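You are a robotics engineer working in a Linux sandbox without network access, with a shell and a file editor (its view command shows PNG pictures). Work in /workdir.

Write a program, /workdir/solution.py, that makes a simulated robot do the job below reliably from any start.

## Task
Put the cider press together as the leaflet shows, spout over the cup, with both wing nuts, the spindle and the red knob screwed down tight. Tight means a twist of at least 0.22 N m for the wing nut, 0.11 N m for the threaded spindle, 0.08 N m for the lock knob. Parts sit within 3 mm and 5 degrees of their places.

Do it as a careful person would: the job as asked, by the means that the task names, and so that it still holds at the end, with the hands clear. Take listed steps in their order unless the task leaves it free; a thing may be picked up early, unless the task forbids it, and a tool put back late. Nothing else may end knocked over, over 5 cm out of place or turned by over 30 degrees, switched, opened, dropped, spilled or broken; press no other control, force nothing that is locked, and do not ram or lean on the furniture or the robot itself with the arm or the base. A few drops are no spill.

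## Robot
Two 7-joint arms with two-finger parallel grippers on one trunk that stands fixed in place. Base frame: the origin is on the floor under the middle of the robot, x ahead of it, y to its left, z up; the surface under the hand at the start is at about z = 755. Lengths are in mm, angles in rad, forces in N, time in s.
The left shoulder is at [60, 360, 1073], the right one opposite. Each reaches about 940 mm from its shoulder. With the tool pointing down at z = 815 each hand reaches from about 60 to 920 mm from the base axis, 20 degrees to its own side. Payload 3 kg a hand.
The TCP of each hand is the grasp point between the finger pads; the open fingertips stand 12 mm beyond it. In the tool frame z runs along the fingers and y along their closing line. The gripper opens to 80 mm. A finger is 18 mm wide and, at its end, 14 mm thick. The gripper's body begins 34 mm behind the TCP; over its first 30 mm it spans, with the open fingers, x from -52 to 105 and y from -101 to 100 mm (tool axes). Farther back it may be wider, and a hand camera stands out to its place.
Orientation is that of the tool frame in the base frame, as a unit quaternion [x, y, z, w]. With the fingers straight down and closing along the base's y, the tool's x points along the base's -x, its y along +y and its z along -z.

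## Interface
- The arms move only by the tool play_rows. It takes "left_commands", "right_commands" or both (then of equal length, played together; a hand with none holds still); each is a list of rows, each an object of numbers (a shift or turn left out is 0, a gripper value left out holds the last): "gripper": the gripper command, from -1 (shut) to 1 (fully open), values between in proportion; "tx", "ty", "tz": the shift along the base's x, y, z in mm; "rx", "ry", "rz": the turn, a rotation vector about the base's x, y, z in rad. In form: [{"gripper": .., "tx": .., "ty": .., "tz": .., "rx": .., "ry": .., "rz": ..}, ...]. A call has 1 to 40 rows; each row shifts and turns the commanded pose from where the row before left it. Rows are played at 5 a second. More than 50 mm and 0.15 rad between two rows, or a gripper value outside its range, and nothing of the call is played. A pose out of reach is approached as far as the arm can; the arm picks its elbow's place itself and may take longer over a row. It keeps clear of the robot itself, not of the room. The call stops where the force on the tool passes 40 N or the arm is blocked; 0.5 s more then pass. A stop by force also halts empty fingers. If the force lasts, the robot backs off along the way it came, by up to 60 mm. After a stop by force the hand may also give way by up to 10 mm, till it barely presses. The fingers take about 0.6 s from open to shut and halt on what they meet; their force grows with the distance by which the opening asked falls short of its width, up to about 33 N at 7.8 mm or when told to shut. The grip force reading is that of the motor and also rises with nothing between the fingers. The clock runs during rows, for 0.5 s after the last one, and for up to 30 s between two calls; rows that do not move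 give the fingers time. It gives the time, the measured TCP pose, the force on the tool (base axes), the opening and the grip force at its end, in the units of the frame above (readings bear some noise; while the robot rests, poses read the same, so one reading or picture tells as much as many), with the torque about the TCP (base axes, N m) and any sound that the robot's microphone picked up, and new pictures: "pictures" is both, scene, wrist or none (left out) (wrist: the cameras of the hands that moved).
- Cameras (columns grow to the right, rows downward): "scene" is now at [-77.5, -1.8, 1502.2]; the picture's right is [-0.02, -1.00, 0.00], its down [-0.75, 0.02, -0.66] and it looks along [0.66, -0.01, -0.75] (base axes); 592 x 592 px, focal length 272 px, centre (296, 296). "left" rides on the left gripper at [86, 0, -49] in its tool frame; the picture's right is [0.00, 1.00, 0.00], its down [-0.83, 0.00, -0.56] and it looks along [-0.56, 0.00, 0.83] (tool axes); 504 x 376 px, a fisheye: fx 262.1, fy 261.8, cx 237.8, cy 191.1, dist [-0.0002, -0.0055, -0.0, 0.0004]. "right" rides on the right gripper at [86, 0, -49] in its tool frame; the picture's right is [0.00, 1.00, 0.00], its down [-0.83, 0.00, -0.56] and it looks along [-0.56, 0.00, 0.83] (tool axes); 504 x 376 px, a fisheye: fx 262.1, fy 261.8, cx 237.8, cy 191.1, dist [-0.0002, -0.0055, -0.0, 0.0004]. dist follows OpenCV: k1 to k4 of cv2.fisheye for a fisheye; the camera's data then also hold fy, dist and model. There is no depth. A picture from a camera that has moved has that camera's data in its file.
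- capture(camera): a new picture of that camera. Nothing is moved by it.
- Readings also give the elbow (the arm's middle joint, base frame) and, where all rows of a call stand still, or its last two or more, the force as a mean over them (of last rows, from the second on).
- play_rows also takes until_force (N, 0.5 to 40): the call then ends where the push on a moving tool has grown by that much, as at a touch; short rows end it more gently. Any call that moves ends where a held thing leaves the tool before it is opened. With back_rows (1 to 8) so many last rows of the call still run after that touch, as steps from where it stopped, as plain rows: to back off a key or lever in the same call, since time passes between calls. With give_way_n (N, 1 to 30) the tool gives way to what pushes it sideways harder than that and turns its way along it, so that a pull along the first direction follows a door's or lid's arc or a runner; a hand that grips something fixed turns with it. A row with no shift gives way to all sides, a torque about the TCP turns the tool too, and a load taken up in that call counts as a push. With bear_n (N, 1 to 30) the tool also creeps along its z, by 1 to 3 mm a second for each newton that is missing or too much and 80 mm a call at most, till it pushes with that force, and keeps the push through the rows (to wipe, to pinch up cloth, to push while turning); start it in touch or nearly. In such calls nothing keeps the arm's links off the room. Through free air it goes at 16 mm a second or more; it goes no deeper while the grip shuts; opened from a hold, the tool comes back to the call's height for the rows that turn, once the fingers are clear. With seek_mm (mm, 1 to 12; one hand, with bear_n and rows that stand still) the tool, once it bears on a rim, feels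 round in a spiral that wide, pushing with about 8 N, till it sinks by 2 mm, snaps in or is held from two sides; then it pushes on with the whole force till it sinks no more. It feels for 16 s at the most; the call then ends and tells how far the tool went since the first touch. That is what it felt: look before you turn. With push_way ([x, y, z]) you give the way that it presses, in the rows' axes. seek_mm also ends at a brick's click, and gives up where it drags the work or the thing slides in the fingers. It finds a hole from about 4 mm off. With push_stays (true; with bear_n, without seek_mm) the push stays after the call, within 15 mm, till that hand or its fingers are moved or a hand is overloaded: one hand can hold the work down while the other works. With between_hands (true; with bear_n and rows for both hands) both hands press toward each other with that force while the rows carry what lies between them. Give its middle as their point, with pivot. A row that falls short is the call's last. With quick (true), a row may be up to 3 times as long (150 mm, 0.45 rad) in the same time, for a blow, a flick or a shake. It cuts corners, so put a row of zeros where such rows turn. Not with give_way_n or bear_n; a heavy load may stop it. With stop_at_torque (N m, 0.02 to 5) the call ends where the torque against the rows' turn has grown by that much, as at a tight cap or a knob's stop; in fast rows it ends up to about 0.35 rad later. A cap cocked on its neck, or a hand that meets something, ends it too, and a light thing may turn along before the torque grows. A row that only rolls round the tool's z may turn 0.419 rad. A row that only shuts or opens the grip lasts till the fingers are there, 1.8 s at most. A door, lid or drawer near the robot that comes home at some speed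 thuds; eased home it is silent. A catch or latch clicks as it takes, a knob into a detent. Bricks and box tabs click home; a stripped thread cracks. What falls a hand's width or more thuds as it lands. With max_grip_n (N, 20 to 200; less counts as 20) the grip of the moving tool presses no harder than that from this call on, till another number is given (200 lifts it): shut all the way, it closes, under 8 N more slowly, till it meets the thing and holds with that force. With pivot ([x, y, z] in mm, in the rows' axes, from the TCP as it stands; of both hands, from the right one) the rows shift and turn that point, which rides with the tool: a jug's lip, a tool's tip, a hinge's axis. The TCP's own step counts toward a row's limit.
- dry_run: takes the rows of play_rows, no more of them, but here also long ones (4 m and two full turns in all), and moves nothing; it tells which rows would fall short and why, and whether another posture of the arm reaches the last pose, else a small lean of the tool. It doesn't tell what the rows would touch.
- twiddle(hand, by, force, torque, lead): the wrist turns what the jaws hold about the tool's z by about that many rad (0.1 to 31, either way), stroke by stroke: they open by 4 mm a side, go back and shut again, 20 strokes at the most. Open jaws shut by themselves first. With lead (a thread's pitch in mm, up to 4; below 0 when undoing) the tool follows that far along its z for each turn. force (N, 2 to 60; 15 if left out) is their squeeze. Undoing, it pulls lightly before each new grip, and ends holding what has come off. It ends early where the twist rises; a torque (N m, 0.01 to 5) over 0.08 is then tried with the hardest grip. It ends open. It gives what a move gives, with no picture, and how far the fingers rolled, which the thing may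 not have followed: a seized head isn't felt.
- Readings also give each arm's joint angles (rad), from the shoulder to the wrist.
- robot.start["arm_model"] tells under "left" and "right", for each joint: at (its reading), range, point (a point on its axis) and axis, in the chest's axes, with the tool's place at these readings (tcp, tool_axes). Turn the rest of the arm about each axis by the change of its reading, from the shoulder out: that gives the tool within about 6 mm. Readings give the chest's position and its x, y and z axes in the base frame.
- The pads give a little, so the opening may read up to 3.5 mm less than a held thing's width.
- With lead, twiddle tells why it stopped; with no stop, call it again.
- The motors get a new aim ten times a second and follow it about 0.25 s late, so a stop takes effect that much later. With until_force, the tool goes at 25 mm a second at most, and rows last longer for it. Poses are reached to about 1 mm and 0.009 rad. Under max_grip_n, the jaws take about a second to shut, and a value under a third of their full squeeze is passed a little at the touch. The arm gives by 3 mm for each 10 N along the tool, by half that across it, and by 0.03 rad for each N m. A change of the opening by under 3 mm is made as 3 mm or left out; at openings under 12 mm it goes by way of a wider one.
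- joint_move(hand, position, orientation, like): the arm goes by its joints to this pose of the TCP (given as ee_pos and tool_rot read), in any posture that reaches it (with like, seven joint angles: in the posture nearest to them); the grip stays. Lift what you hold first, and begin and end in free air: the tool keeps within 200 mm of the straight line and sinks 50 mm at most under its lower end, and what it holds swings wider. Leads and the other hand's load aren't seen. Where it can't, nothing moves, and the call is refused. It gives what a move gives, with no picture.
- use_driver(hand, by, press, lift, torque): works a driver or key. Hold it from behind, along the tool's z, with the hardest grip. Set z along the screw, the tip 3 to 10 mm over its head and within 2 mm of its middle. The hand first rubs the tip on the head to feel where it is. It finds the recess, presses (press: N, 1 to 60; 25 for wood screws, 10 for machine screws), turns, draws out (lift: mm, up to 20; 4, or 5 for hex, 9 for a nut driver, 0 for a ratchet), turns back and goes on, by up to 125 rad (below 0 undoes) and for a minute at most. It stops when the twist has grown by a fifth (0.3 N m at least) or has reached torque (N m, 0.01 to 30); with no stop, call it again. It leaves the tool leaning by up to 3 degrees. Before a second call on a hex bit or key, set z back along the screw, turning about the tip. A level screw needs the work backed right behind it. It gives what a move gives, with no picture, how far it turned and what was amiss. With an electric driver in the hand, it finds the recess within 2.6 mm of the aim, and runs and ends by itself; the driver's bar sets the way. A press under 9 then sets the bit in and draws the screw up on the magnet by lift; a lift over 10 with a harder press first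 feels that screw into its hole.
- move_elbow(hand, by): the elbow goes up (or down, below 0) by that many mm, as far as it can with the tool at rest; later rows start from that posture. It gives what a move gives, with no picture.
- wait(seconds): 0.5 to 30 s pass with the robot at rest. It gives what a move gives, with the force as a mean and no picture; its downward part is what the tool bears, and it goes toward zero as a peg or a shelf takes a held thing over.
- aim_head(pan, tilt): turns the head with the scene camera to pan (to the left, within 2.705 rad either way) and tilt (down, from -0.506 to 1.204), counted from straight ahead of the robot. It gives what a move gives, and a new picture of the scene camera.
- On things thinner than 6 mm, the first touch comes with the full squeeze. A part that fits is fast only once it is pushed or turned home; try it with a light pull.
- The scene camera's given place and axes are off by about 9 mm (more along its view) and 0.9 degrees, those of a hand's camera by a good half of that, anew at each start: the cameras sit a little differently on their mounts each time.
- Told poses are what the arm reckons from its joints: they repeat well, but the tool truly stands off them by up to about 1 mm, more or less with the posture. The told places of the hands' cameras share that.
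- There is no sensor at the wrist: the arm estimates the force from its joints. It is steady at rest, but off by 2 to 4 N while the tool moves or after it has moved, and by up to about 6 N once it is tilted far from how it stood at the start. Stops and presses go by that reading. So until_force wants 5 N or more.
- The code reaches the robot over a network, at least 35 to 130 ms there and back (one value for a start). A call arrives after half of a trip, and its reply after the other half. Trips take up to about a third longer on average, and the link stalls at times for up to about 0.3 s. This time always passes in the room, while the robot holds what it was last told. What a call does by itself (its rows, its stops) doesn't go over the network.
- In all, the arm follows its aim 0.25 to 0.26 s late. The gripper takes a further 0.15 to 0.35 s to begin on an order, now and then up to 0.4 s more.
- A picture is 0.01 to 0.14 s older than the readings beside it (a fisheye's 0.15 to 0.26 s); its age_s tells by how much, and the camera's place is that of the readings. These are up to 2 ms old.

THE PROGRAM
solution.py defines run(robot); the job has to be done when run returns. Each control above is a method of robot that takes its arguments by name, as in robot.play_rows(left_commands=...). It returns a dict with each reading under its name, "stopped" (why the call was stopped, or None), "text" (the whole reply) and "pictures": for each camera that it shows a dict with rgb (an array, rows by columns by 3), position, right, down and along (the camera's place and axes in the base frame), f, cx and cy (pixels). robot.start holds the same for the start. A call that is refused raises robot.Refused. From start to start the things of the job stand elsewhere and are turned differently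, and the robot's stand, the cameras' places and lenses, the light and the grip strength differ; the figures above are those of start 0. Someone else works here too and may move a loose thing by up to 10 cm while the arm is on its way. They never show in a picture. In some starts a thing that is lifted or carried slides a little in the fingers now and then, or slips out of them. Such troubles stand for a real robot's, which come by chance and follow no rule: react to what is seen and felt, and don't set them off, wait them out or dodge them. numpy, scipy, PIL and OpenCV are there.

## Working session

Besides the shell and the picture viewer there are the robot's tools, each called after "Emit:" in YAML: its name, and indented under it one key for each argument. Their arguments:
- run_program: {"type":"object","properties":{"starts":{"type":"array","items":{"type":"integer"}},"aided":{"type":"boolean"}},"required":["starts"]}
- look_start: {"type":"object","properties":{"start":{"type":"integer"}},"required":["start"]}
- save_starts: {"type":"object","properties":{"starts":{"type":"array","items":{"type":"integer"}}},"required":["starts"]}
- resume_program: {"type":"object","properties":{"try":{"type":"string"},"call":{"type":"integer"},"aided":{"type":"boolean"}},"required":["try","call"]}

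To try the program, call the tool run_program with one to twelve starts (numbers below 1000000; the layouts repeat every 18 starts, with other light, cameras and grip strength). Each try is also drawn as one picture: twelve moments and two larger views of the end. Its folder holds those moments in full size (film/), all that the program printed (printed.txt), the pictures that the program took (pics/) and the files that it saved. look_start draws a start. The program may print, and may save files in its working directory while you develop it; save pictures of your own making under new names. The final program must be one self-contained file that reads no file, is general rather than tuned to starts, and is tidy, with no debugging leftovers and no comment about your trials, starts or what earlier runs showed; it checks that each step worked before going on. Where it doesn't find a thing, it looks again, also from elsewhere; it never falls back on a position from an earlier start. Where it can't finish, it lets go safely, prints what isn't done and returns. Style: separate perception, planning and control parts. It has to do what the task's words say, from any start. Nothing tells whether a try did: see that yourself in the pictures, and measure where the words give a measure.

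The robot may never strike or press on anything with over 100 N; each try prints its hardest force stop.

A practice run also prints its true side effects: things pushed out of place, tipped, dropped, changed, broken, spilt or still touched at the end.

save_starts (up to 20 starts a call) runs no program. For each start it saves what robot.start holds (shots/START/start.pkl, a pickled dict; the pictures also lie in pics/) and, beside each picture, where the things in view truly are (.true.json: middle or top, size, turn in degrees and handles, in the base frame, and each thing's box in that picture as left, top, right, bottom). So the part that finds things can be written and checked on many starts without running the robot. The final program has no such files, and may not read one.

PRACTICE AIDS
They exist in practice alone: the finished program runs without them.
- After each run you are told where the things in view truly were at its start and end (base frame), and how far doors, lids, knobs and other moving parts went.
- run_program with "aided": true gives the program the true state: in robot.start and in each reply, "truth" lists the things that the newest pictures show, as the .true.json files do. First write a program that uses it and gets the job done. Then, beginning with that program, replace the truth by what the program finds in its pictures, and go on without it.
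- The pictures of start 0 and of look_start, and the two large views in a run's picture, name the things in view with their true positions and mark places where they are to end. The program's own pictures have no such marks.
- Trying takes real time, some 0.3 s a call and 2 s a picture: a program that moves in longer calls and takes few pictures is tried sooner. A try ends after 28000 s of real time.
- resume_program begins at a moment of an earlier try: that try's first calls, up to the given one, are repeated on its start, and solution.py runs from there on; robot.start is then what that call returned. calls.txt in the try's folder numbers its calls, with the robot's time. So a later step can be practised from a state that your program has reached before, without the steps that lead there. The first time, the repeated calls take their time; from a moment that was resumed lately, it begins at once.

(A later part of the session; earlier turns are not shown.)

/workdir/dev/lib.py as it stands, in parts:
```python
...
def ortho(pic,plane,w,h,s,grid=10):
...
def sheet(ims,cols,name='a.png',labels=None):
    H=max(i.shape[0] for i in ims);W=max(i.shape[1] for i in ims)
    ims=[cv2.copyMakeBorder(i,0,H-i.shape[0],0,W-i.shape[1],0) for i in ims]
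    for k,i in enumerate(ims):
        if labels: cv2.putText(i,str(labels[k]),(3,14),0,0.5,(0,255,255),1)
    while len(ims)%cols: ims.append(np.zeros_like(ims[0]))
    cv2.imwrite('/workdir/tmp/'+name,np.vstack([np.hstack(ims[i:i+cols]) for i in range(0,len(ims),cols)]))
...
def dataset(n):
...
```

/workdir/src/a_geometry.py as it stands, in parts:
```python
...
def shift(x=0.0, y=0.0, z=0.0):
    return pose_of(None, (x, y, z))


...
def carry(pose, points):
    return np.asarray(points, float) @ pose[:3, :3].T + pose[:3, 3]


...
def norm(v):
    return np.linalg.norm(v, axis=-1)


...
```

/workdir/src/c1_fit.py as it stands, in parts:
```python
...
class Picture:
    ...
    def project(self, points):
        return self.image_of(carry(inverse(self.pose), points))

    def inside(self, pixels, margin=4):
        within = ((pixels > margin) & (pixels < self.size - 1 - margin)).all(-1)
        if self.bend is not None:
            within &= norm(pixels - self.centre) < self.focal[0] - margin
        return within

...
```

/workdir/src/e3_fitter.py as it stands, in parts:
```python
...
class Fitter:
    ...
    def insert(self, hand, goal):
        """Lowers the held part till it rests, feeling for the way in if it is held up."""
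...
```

View /workdir/tmp/a.png

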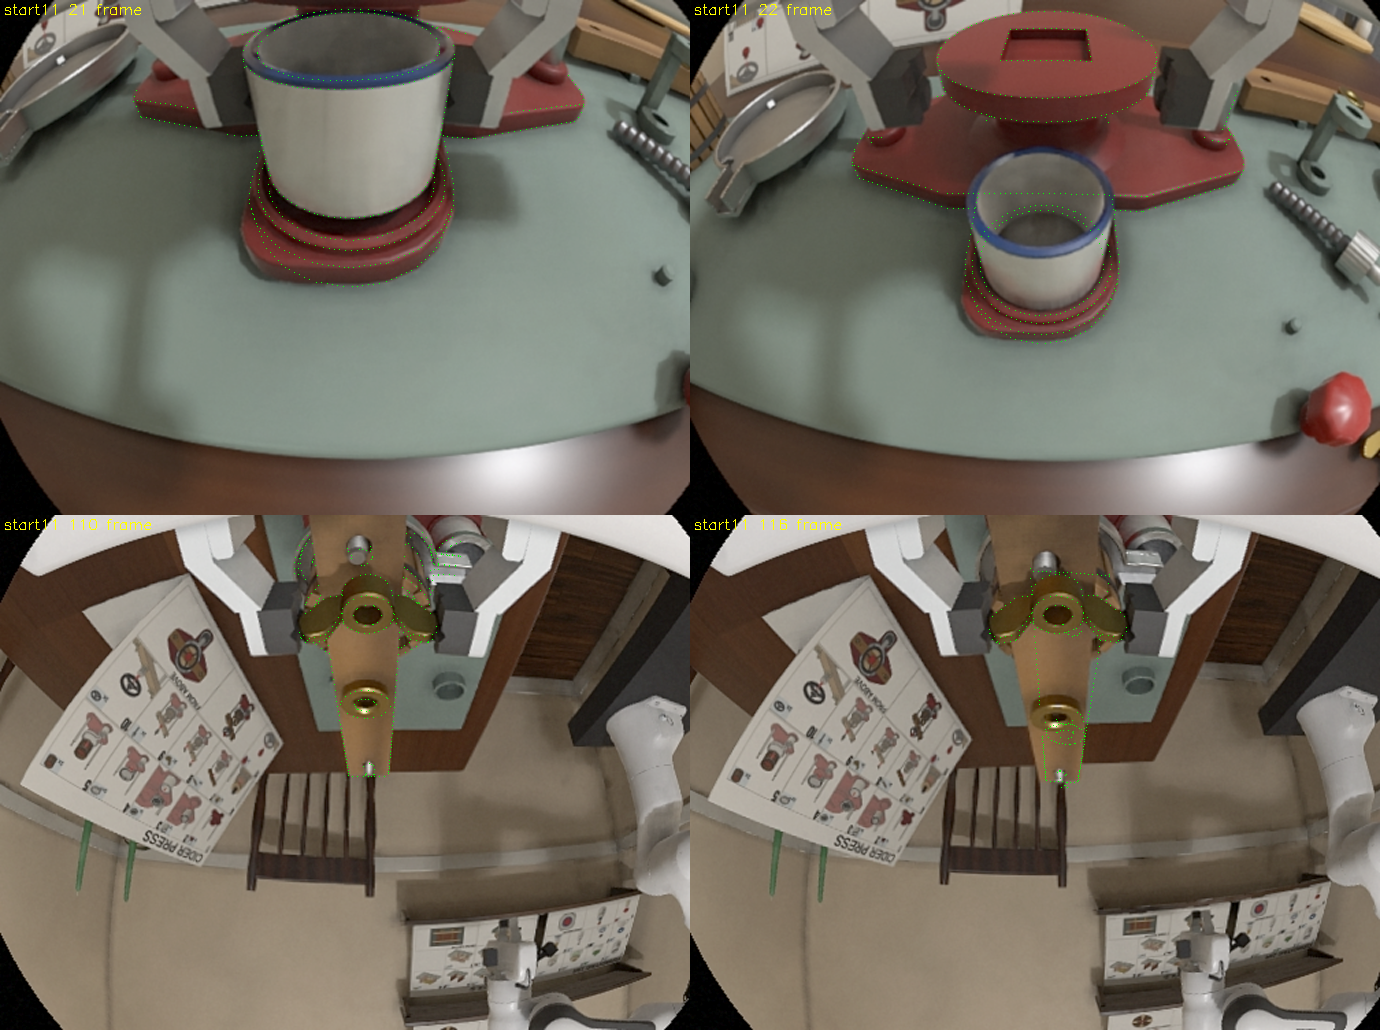

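```bash
cd /workdir && cat > dev/t14.py <<'E'
import sys; sys.path.insert(0,'/workdir/dev')
from lib import *
ims=[]
for z in (11.3,):
  acc=[]
  for n in (1,7,8,14,15,17):
    M,P,tr=dataset(n); known,mm=pickle.load(open(f'/workdir/tmp/known{n}.pkl','rb'))
    for s in M: M[s].error,M[s].white=mm[s]
    F=known['frame']; c=carry(F,(-90,0,z))
    ps=sorted([p for p in P if p.inside(p.project(c),70)],key=lambda p:norm(p.eye-c)+2*norm((p.eye-c)[:2]))[:1]
    for p in ps:
        im=ortho(p,F@shift(-75,0,z),130,110,3.5); ims.append(im); print(n,np.round(p.eye-c))
sheet(ims,3)
E
python3 dev/t14.py; cat dev/autotune.py | head -70 | cut -c1-200
```

```text
1 [   6. -120.  155.]
7 [163. -26. 384.]
8 [-128.  -53.  171.]
14 [ 21. -90. 390.]
15 [ -29. -140.  155.]
17 [ -58. -112.  146.]
import sys,ast,re; sys.path.insert(0,'/workdir/dev')
from lib import *
def source_of(kind):
    src=open('/workdir/src/b_models.py').read(); tree=ast.parse(src)
    d=[n for n in tree.body if isinstance(n,ast.Assign) and getattr(n.targets[0],'id','')=='SHAPES'][0].value
    return [v for k,v in zip(d.keys,d.values) if k.value==kind][0]
class Par(ast.NodeTransformer):
    def __init__(s): s.vals=[]
    def visit_Call(s,n):
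        f=getattr(n.func,'id',getattr(n.func,'attr',''))
        if f=='turn': return n
        n.func=s.visit(n.func); args=[]; after=False
        for i,a in enumerate(n.args):
            skip=after or (f=='ring_of' and i==1) or (f=='arc' and i>2)
            after|=isinstance(a,ast.Constant) and isinstance(a.value,str)
            args.append(a if skip else s.visit(a))
        n.args=args; return n
    def visit_Name(s,n):
        v=globals().get(n.id)
        return s.visit_Constant(ast.Constant(abs(v)),np.sign(v)) if isinstance(v,float) and n.id!='DEG' else n
    def visit_Constant(s,n,sign=1):
        if isinstance(n.value,str) or n.value==0: return n
        if n.value not in s.vals: s.vals.append(n.value)
        return ast.parse(f'{int(sign)}*PP[{s.vals.index(n.value)}]',mode='eval').body
def tune(node,cases,rounds=5,spread=(1.5,1.5,1.5,.03,.03,.05),fixed=()):
    "cases: [picture,pose,others,odds]"
    tr=Par(); code=compile(ast.fix_missing_locations(ast.Expression(tr.visit(node))),'s','eval'); v0=np.array(tr.vals,float); v=v0.copy()
    build=lambda v:eval(code,globals()|{'PP':v})
    for r in range(rounds):
        sh=build(v); alt=[build(v+.25*e) for e in np.eye(len(v))]; H=np.diag([1e6 if x in fixed else 20. for x in v0]); b=-H@(v-v0)*.3; sc=[]
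        trees=[]
        for a in alt:
            n=np.ceil(norm(a.edges[:,1]-a.edges[:,0])/.7).astype(int); k=np.repeat(np.arange(len(n)),n); t=np.concatenate([(np.arange(m)+.5)/m for m in n])
            e=a.edges[k,1]-a.edges[k,0]; u=unit(e); trees.append((cKDTree(np.c_[a.edges[k,0]+t[:,None]*e,3*abs(u)]),u))
        for c in cases:
            p,pose,oth,odds=c[:4]
            if len(c)==4: c.append(Guess(sh,pose,spread,odds={p:odds}))
            g=c[4]; g.shape=sh; fit([g],[p],(4,2.5) if r==0 else (2.5,),oth)
            ed=visible_edges(sh,g.pose,p,oth,most=600)
            if len(ed.points)<20: continue
            off,w,J,_=edge_equations(g,p,ed,2.5); uv,nn=edge_normals(p,g.pose,ed); cols=[]
            for tree,u in trees:
                j=tree.query(np.c_[ed.points,3*abs(ed.directions)])[1]; q=tree.data[j,:3]; q=q+u[j]*((ed.points-q)*u[j]).sum(1,keepdims=True)
                cols.append(np.where(norm(q-ed.points)<.5,((p.project(carry(g.pose,q))-uv)*nn).sum(1)/.25,0))
            K=np.array(cols).T; sc.append(w.mean()*1.27); w=w*.2
            A=J.T@(J*w[:,None])+np.diag(1/np.array(spread)**2); C=J.T@(K*w[:,None]); drift=untwist(inverse(g.basis)@g.pose@inverse(g.first)@g.basis)
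            H+=K.T@(K*w[:,None])-C.T@np.linalg.solve(A,C); b+=K.T@(w*off)-C.T@np.linalg.solve(A,J.T@(w*off)-drift/np.array(spread)**2)
        v=v+np.clip(1.4*np.linalg.solve(H,b),-.8,.8)
    sd=np.sqrt(np.diag(np.linalg.inv(H)))
    print(len(cases),'cases %.2f:'%np.mean(sc),' '.join(f'{a:g}>{x:.1f}'+('?' if s>.15 else '') for a,x,s in zip(v0,v,sd)),flush=True)
    return build(v)
if __name__=='__main__':
  for kind in sys.argv[1:]:
    cases=[]; 
    for n in RUNS:
        M,P,tr,T=loaded(n); T['stands']=T['board']
        for side in M: M[side].white=board_tints([p for p in P if p.side==side and p.tag=='survey'],T['board'])
        for name in T:
            if kind_of(name)!=kind: continue
            sh=SHAPES[kind]; c=carry(T[name],sh.middle)
            for p in sorted([p for p in P if p.inside(p.project(c),40)],key=lambda p:norm(p.eye-c))[:3 if sh.radius>55 else 2]:
                v=View(p,name,T); cases.append([p,T[name],v.others,v.any_odds])
    print(kind,end=' '); sh=tune(source_of(kind),cases)
    sheet([overlay(c[0],[(sh,c[4].pose)],crop=0,size=300,pad=6) for c in cases[:20:4]],5,f'tune_{kind}.png')
```

View /workdir/tmp/a.png

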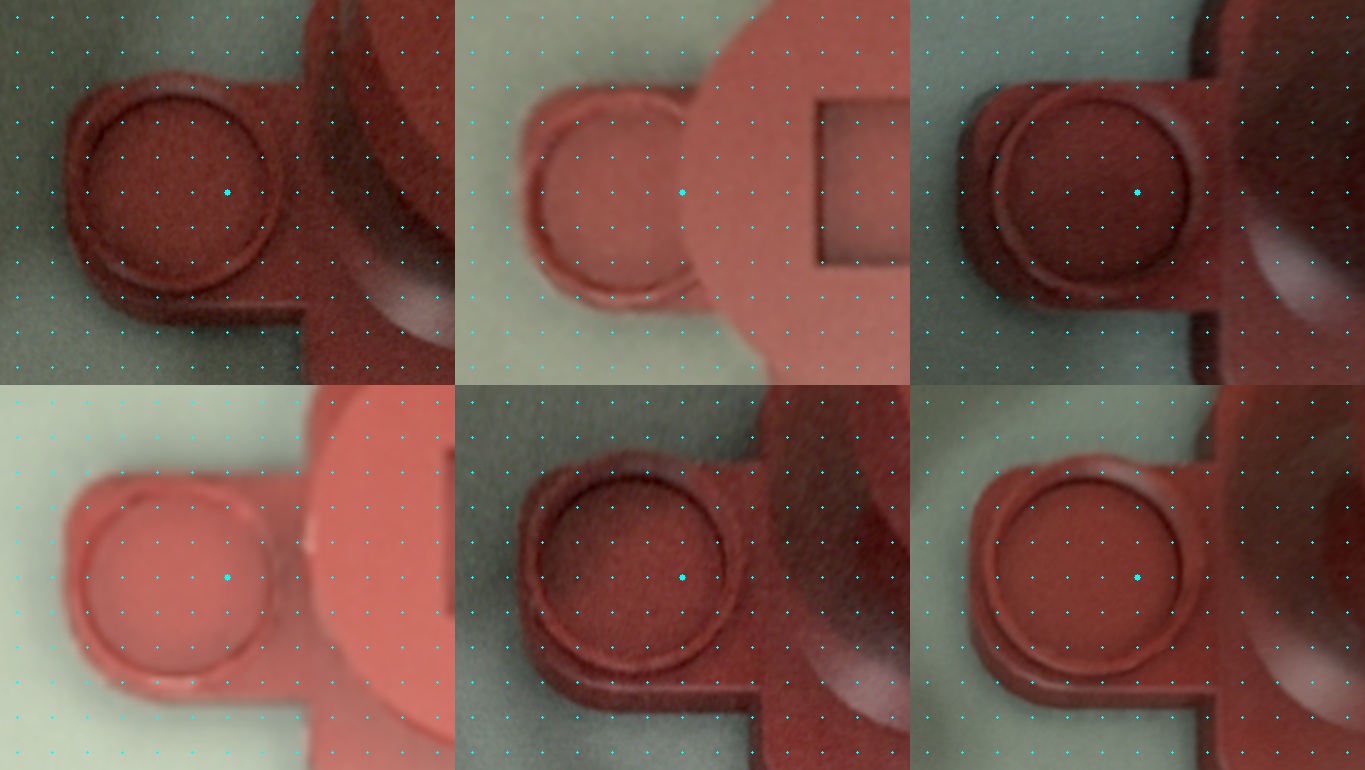

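```bash
cd /workdir && ls && wc -l src/*
```

```text
__pycache__
dev
pics
runs
shots
solution.py
src
start0
tmp
   192 src/a_geometry.py
   194 src/b_models.py
    58 src/c0_colour.py
   230 src/c1_fit.py
    42 src/c2_board.py
   306 src/c3_search.py
   261 src/d1_arm.py
   287 src/d2_grasp.py
   153 src/e1_hand.py
   197 src/e2_bench.py
   216 src/e3_fitter.py
    50 src/f_job.py
  2186 total
```

```bash
cd /workdir && cat src/a_geometry.py src/b_models.py
```

```text
"""Puts the cider press together in the leaflet's order.

The file has five parts: geometry, models of the parts, perception, planning and control,
followed by the job itself. Lengths are in mm, angles in rad, poses are 4 x 4 matrices.
"""
import itertools
from contextlib import suppress
from dataclasses import dataclass, field, replace

import cv2
import numpy as np
from scipy.sparse.csgraph import dijkstra
from scipy.spatial import ConvexHull, cKDTree
from scipy.spatial.transform import Rotation

# ======================================================================================
# Geometry
# ======================================================================================

X, Y, Z = np.eye(3)
DEG = np.pi / 180


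def pose_of(rotation=None, position=(0, 0, 0)):
    pose = np.eye(4)
    if rotation is not None:
        pose[:3, :3] = rotation
    pose[:3, 3] = position
    return pose


def shift(x=0.0, y=0.0, z=0.0):
    return pose_of(None, (x, y, z))


def turn(axis, angle=1.0):
    return pose_of(cv2.Rodrigues(np.asarray(axis, float) * angle)[0])


def inverse(pose):
    return pose_of(pose[:3, :3].T, -pose[:3, :3].T @ pose[:3, 3])


def carry(pose, points):
    return np.asarray(points, float) @ pose[:3, :3].T + pose[:3, 3]


def moved(pose, by):
    return shift(*by) @ pose


def unit(v):
    return v / np.maximum(np.linalg.norm(v, axis=-1, keepdims=True), 1e-9)


def norm(v):
    return np.linalg.norm(v, axis=-1)


def rotation_between(a, b):
    """Rotation vector, in base axes, that takes pose a to pose b."""
    return Rotation.from_matrix(b[:3, :3] @ a[:3, :3].T).as_rotvec()


def angle_between(a, b):
    return float(np.arccos(np.clip(unit(a) @ unit(b), -1, 1)))


def yaw_of(pose):
    return float(np.arctan2(pose[1, 0], pose[0, 0]))


def tilt_of(pose):
    return angle_between(pose[:3, 2], Z)


def wrapped(angle, period=2 * np.pi):
    return (angle + period / 2) % period - period / 2


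def aligning(a, b):
    """The shortest turn that takes direction a to direction b."""
    axis = np.cross(a, b)
    return turn(unit(axis if norm(axis) > 1e-9 else np.cross(a, (0.6, 0.8, 0))), angle_between(a, b))


def righted(pose, about=(0, 0, 0)):
    """The pose turned upright about a point of its own."""
    upright = aligning(pose[:3, 2], Z) @ pose
    return moved(upright, carry(pose, about) - carry(upright, about))


def tool_pose(position, along, closing):
    """Tool pose with its fingers pointing along one direction and closing along another."""
    z = unit(np.asarray(along, float))
    y = unit(closing - z * (z @ closing))
    return pose_of(np.c_[np.cross(y, z), y, z], position)


def heading(angle):
    return np.array([np.cos(angle), np.sin(angle), 0.0])


@dataclass
class Mesh:
    vertices: np.ndarray
    faces: np.ndarray
    material: str

    def at(self, pose):
        return Mesh(carry(pose, self.vertices), self.faces, self.material)


def loft(rings, material):
    """Closed surface through rings of points, which run anticlockwise about their sequence."""
    count, size = len(rings), len(rings[0])
    i, j = np.mgrid[:count - 1, :size].reshape(2, -1)
    a, b = i * size + j, i * size + (j + 1) % size
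    faces = np.r_[np.c_[a, b, b + size], np.c_[a, b + size, a + size]]
    vertices, index = np.unique(np.round(np.concatenate(rings), 4) + 0.0, axis=0, return_inverse=True)
    faces = index.ravel()[faces]
    return Mesh(vertices, faces[(faces != np.roll(faces, 1, axis=1)).all(1)], material)


def lathe(profile, material, sides=24):
    """Solid of revolution about z; the (radius, z) profile runs outward, up and back in."""
    a = np.arange(sides) * 2 * np.pi / sides
    grow = 2 / (1 + np.cos(np.pi / sides))
    return loft([np.c_[r * grow * np.cos(a), r * grow * np.sin(a), np.full(sides, z)]
                 for r, z in profile], material)


def rod(radius, low, high, material, sides=24):
    return lathe([(0, low), (radius, low), (radius, high), (0, high)], material, sides)


def tube(inner, outer, low, high, material, sides=24):
    return lathe([(inner, low), (outer, low), (outer, high), (inner, high), (inner, low)], material, sides)


def prism(outline, low, high, material):
    """An anticlockwise, star-shaped outline drawn out along z."""
    outline = np.asarray(outline, float)
    middle = np.tile(outline.mean(0), (len(outline), 1))
    return loft([np.c_[ring, np.full(len(ring), z)] for ring, z in
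                 ((middle, low), (outline, low), (outline, high), (middle, high))], material)


def box(x0, x1, y0, y1, z0, z1, material):
    return prism([(x0, y0), (x1, y0), (x1, y1), (x0, y1)], z0, z1, material)


class Shape:
    """A union of meshes, with its edges and a cloud of points on its surface."""

    def __init__(self, *meshes, spacing=4.0):
        self.meshes = meshes
        starts = np.cumsum([0] + [len(m.vertices) for m in meshes])
        self.vertices = np.concatenate([m.vertices for m in meshes])
        self.faces = np.concatenate([m.faces + s for m, s in zip(meshes, starts)])
        self.materials = np.concatenate([[m.material] * len(m.faces) for m in meshes])
        self.corners = self.vertices[self.faces]
        cross = np.cross(self.corners[:, 1] - self.corners[:, 0], self.corners[:, 2] - self.corners[:, 0])
        self.normals = unit(cross)
        self.middle = (self.vertices.min(0) + self.vertices.max(0)) / 2
        self.radius = norm(self.vertices - self.middle).max()
        self.area = norm(cross).sum() / 2
        self.hull = self.vertices[ConvexHull(self.vertices).vertices]
        self._find_edges()
        self._scatter_points(norm(cross) / 2, spacing)
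        self.palette, self.point_colours = np.unique(self.materials[self.point_faces], return_inverse=True)
        owners = np.searchsorted(starts, self.faces[self.point_faces, 0], side="right") - 1
        self.pieces = [(m.material, np.r_[m.vertices, self.points[owners == k][::3]]) for k, m in enumerate(meshes)]

    def _find_edges(self):
        pairs = np.sort(np.stack([self.faces, np.roll(self.faces, 1, axis=1)], -1).reshape(-1, 2), axis=1)
        order = np.lexsort(pairs.T)
        twin = np.flatnonzero((pairs[order[1:]] == pairs[order[:-1]]).all(1))
        sides = np.c_[order[twin] // 3, order[twin + 1] // 3]
        bend = (self.normals[sides[:, 0]] * self.normals[sides[:, 1]]).sum(1)
        keep = bend < 0.9999
        self.edges = self.vertices[pairs[order[twin]][keep]]
        self.edge_faces = sides[keep]
        self.creases = bend[keep] < np.cos(48 * DEG)

    def _scatter_points(self, areas, spacing):
        random = np.random.default_rng(0)
        faces = random.choice(len(areas), int(6 * areas.sum() / spacing ** 2), p=areas / areas.sum())
        points = np.einsum("nk,nkd->nd", random.dirichlet(np.ones(3), len(faces)), self.corners[faces])
        first = np.unique(np.floor(points / spacing), axis=0, return_index=True)[1]
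        self.points, self.point_faces = points[first], faces[first]
        self.cloud = np.r_[self.points, self.hull]


# ======================================================================================
# Models: the parts (origin on the axis at the underside, z up) and the hand
# ======================================================================================

def ring_of(mesh, count):
    return [mesh.at(turn(Z, k * 2 * np.pi / count)) for k in range(count)]


def arc(x, y, radius, first, last, count):
    return [(x + radius * np.cos(a), y + radius * np.sin(a)) for a in np.linspace(first, last, count)]


POST_Y, SHOULDER_Z, STUD_TOP = 100.0, 190.0, 221.0
BEAM_TOP, BUSH_TOP = 22.0, 29.2
CUP_X = -91.0
BOARD_HALF, BOARD_THICK = np.array([135.0, 400.0]), 12.0
TABLE_Z = 755.0
FRAME_ON_BOARD = np.array([35.5, 0.0, 0.0])
STAND_AT, STAND_TOP = (20.0, -185.0), 64.0
PLATE = [(52.5, -51), (52.5, 51), (26, 117), (12, 122), (-12, 122), (-26, 117)]

SHAPES = {
    "board": Shape(box(-135, 135, -400.3, 400.3, -9, -2.2, "board"), spacing=20),
    "stands": Shape(
        *[tube(6.6, 13.8, low, high, "board", 16).at(shift(*STAND_AT)) for low, high in ((0, 10.5), (56, STAND_TOP))],
        box(31, 38.6, -190.7, -179.3, 0, STAND_TOP - 0.1, "board"),
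        tube(21.2, 23.5, 0, 20, "board").at(shift(-85, 255)),
        *[rod(2.8, 0, 8, "board", 12).at(shift(x, y)) for x, y in ((-85, -120), (-85, -200), (-95, -290))]),
    "frame": Shape(
        prism(PLATE + [(-x, -y) for x, y in PLATE], 0, 11.7, "paint"),
        prism([(-45, -33.4), (-45, 33.4)] + arc(CUP_X, 0, 33.4, 90 * DEG, 270 * DEG, 11), 0, 10.8, "paint"),
        tube(26.3, 29.6, 5, 13.4, "paint").at(shift(CUP_X)),
        lathe([(0, 5), (42.5, 5), (28, 29), (28, 56), (54, 56), (54, 67.5), (0, 67.5)], "paint", 32),
        box(-20.6, 20.6, -20.6, 20.6, 67, 67.6, "paint"),
        *ring_of(rod(12.9, 5, 20.3, "paint", 16).at(shift(0, POST_Y)), 2),
        *ring_of(lathe([(0, 15), (6.8, 15), (6.8, SHOULDER_Z), (3.7, SHOULDER_Z), (3.7, STUD_TOP), (0, STUD_TOP)],
                       "steel", 16).at(shift(0, POST_Y)), 2)),
    "cup": Shape(
        lathe([(0, 0), (22.5, 0), (25, 2.5), (25, 39.9), (21.5, 39.9), (21.5, 4.6), (0, 4.6)], "enamel", 32),
        spacing=3),
    "strainer": Shape(
        lathe([(0, 0), (5.8, 1), (13, 6), (20, 18), (27.7, 18), (27.7, 26.1), (20.2, 26.1), (19, 18), (12, 7.5),
               (0, 3)], "steel", 32), spacing=2.5),
    "pan": Shape(
        lathe([(0, 7.3), (59.8, 7.3), (59.8, 25.3), (56.3, 25.3), (56.3, 10.4), (0, 10.4)], "steel", 32),
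        box(-20, 20, -20, 20, 0, 7.5, "steel"),
        box(-87.1, -55, -11.2, 11.2, 7.3, 9, "steel"),
        *[box(-87.1, -58, y - 0.6, y + 0.6, 9, 25.3, "steel") for y in (-10.6, 10.6)],
        *ring_of(box(47, 53, -2.8, 2.8, 9.9, 16, "steel").at(turn(Z, 45 * DEG)), 4)),
    "cage": Shape(
        lathe([(0, 0), (44.7, 0), (45.5, 74.8), (38.4, 74.8), (38.4, 51.3), (0, 51.3)], "oak", 32),
        *[tube(44, 45.9, low, low + 8.8, "iron", 32) for low in (9.5, 54.6)]),
    "disc": Shape(
        rod(36.8, 0, 10, "beech", 32),
        lathe([(0, 9), (16.8, 9), (16.8, 10.6), (12.8, 12.3), (12.8, 36), (0, 36)], "iron"), spacing=3),
    "beam": Shape(
        box(-17.9, 17.9, -121.9, 121.9, 0, BEAM_TOP, "beech"),
        tube(6.3, 14.6, 21, BUSH_TOP, "brass"),
        *ring_of(rod(4.5, 21, BEAM_TOP + 0.1, "iron", 16).at(shift(0, POST_Y)), 2)),
    "nut": Shape(
        tube(4.3, 8, 0, 10.6, "brass", 16),
        *ring_of(prism([(7.4, 2.3), (12.5, 2.3), (20.5, 12.1), (19.9, 18.1), (17.4, 20.8), (12.1, 19.5), (7.4, 10.3)],
                       -1.2, 1.2, "brass").at(turn(X, 90 * DEG)), 2), spacing=1.6),
    "spindle": Shape(
        lathe([(0, 0), (3.5, 0), (5.3, 2.1), (5.3, 60.5), (0, 60.5)], "thread", 16),
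        lathe([(0, 60.2), (13, 60.2), (13, 78.2), (4.6, 78.2), (4.6, 90), (3.2, 90), (3.2, 99.5), (0, 99.5)],
              "nickel", 16), spacing=2.2),
    "wheel": Shape(
        lathe(arc(41.9, 5.9, 5.9, -np.pi, np.pi, 11), "iron", 32),
        tube(5.5, 12.8, 0, 11.8, "iron"),
        *ring_of(box(8, 40, -3.2, 3.2, 2.5, 9.3, "iron"), 3), spacing=3),
    "knob": Shape(
        lathe([(0, 0), (8.5, 0), (8.5, 12.4), (11.5, 12.4), (14.9, 14), (14.9, 24.3), (12.8, 27.3), (7, 29.3), (0, 30)],
              "red"), spacing=2),
}

# The turn about z after which a part looks the same again (0: any turn).
PERIODS = {"board": 2 * np.pi, "frame": 2 * np.pi, "pan": 2 * np.pi, "beam": np.pi, "nut": np.pi,
           "wheel": 2 * np.pi / 3}


@dataclass
class Seat:
    """Where a part belongs on its host."""
    host: str
    place: tuple
    lead_in: float  # how far the part slides in after it has first met the press
    period: float = 0.0  # of the turns about z at which it fits (0: at any)
    pitch: float = 0.0  # of its thread, if it is screwed on
    travel: float = 0.0  # how far the thread then draws it down


# In the leaflet's order.
SEATS = {
    "cup": Seat("frame", (CUP_X, 0, 11.5), 2),
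    "strainer": Seat("cup", (0, 0, 22), 18),
    "pan": Seat("frame", (0, 0, 60.5), 7, period=2 * np.pi),
    "cage": Seat("pan", (0, 0, 10.5), 15),
    "disc": Seat("cage", (0, 0, 51.3), 24),
    "beam": Seat("frame", (0, 0, SHOULDER_Z), 31, period=np.pi),
    "nut 1": Seat("frame", (0, -POST_Y, SHOULDER_Z + BEAM_TOP), 1.5, pitch=1.25, travel=7.5),
    "nut 2": Seat("frame", (0, POST_Y, SHOULDER_Z + BEAM_TOP), 1.5, pitch=1.25, travel=7.5),
    "spindle": Seat("beam", (0, 0, -25.5), 45, pitch=1.75, travel=10),
    "wheel": Seat("beam", (0, 0, 53), 21),
    "knob": Seat("beam", (0, 0, 66), 2, pitch=1.0, travel=6),
}


@dataclass
class Grip:
    """A way to hold a part: the pads meet it about `contact`, closing along an axis that `spins` turn about z."""
    contact: tuple
    closing: np.ndarray
    width: float
    spins: tuple  # in degrees, as are the next two
    give: float  # how far a spin may be altered to make the closing axis level
    most_lean: int  # of the fingers from the part's axis, about the closing axis
    inset: float = 5.0  # of the contact beyond the TCP
    play: float = 15.0  # added to the width for going on and off


ROUND = tuple(range(0, 180, 15))
GRIPS = {
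    "frame": Grip((CUP_X - 4, 0, 6), Y, 66.5, (0,), 0, 30, 5, 13),
    "cup": Grip((0, 0, 26), Y, 50, ROUND, 90, 90),
    "strainer": Grip((0, 0, 22.5), Y, 55.4, ROUND, 90, 90, 6),
    "pan": Grip((58, 0, 19), X, 4.5, (0, 20, -20, 70, -70, 90, -90, 110, -110, 118, -118, 153, -153), 0, 20, 6, 18),
    "cage": Grip((42, 0, 63), X, 7.5, tuple(range(0, 360, 15)), 90, 30, 4, 19),
    "disc": Grip((0, 0, 27), Y, 25.6, ROUND, 90, 70),
    "beam": Grip((0, 0, 11), X, 35.8, (0,), 0, 40, 3),
    "nut": Grip((0, 0, 14.5), X, 40.5, (0,), 35, 120, 4, 11),
    "spindle": Grip((0, 0, 69), Y, 26, ROUND, 90, 110, 3),
    "wheel": Grip((17.5, 0, 6), X, 60.6, (0, 120, 240), 0, 20, 7, 10),
    "knob": Grip((0, 0, 19.5), Y, 29.8, ROUND, 90, 110, 4),
}


@dataclass
class Turning:
    """How the fingers screw a part down from above."""
    height: float  # of the TCP over the part's underside
    width: float
    opening: float  # for turning back
    stroke: float
    twist: float  # by which the torque reading grows when the part is tight, in N m


TURNINGS = {
    "nut": Turning(16, 16, 50, np.pi, 0.55),
    "spindle": Turning(75, 26, 36, 4.6, 0.17),
    "knob": Turning(23, 29.8, 40, 4.6, 0.17),
}


def kind_of(name):
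    return name.split()[0]


def shape_of(name):
    return SHAPES[kind_of(name)]


CAMERA_ON_TOOL = pose_of(Rotation.from_rotvec([-0.4677, -0.4679, 1.5199]).as_matrix(), (86, 0, -49))
WIDE_OPEN = 80.0


def hand_boxes(opening):
    """The hand as boxes (low corner, high corner) in the tool frame; the first four are the fingers."""
    y = opening / 2
    return np.array([
        [(-9, y, -7), (9, y + 14, 12)], [(-9, -y - 14, -7), (9, -y, 12)],
        [(-10.5, y + 5, -34), (10.5, y + 25, -7)], [(-10.5, -y - 25, -34), (10.5, -y - 5, -7)],
        [(-22, -102, -50), (22, 102, -34)], [(-32, -102, -130), (32, 102, -50)],
        [(-52, -19, -92), (-30, 19, -48)], [(72, -15, -76), (106, 15, -39)], [(30, -6, -92), (76, 6, -56)],
        [(-46, -46, -200), (46, 46, -90)]], float)


def finger_shape(opening):
    """What the hand's camera sees of the fingers."""
    side = turn(Z, 90 * DEG) @ turn(X, 90 * DEG)
    finger = [box(-9, 9, 0, 8.9, -5.4, 9.8, "pad"),
              prism([(8.9, -5.4), (14, -5.4), (13.8, 9.2), (8.9, 9.2)], -9.5, 9.5, "hand").at(side),
              prism([(8.9, -5.4), (15.5, -20.1), (24, -20.1), (14, -5.4)], -10, 10, "hand").at(side)]
    return Shape(*[m for mesh in finger for m in ring_of(mesh.at(shift(0, opening / 2)), 2)], spacing=10)


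def hand_shape(opening):
    """What hides things from the hand's camera."""
    y = opening / 2
    finger = [box(-9.8, 9.8, y - 0.3, y + 15, -6.3, 11, "hand"), box(-11, 11, y + 7, y + 27, -36, -6, "hand")]
    return Shape(*[m for mesh in finger for m in ring_of(mesh, 2)], box(-24, 24, -103, 103, -100, -32, "hand"),
                 spacing=30)
```

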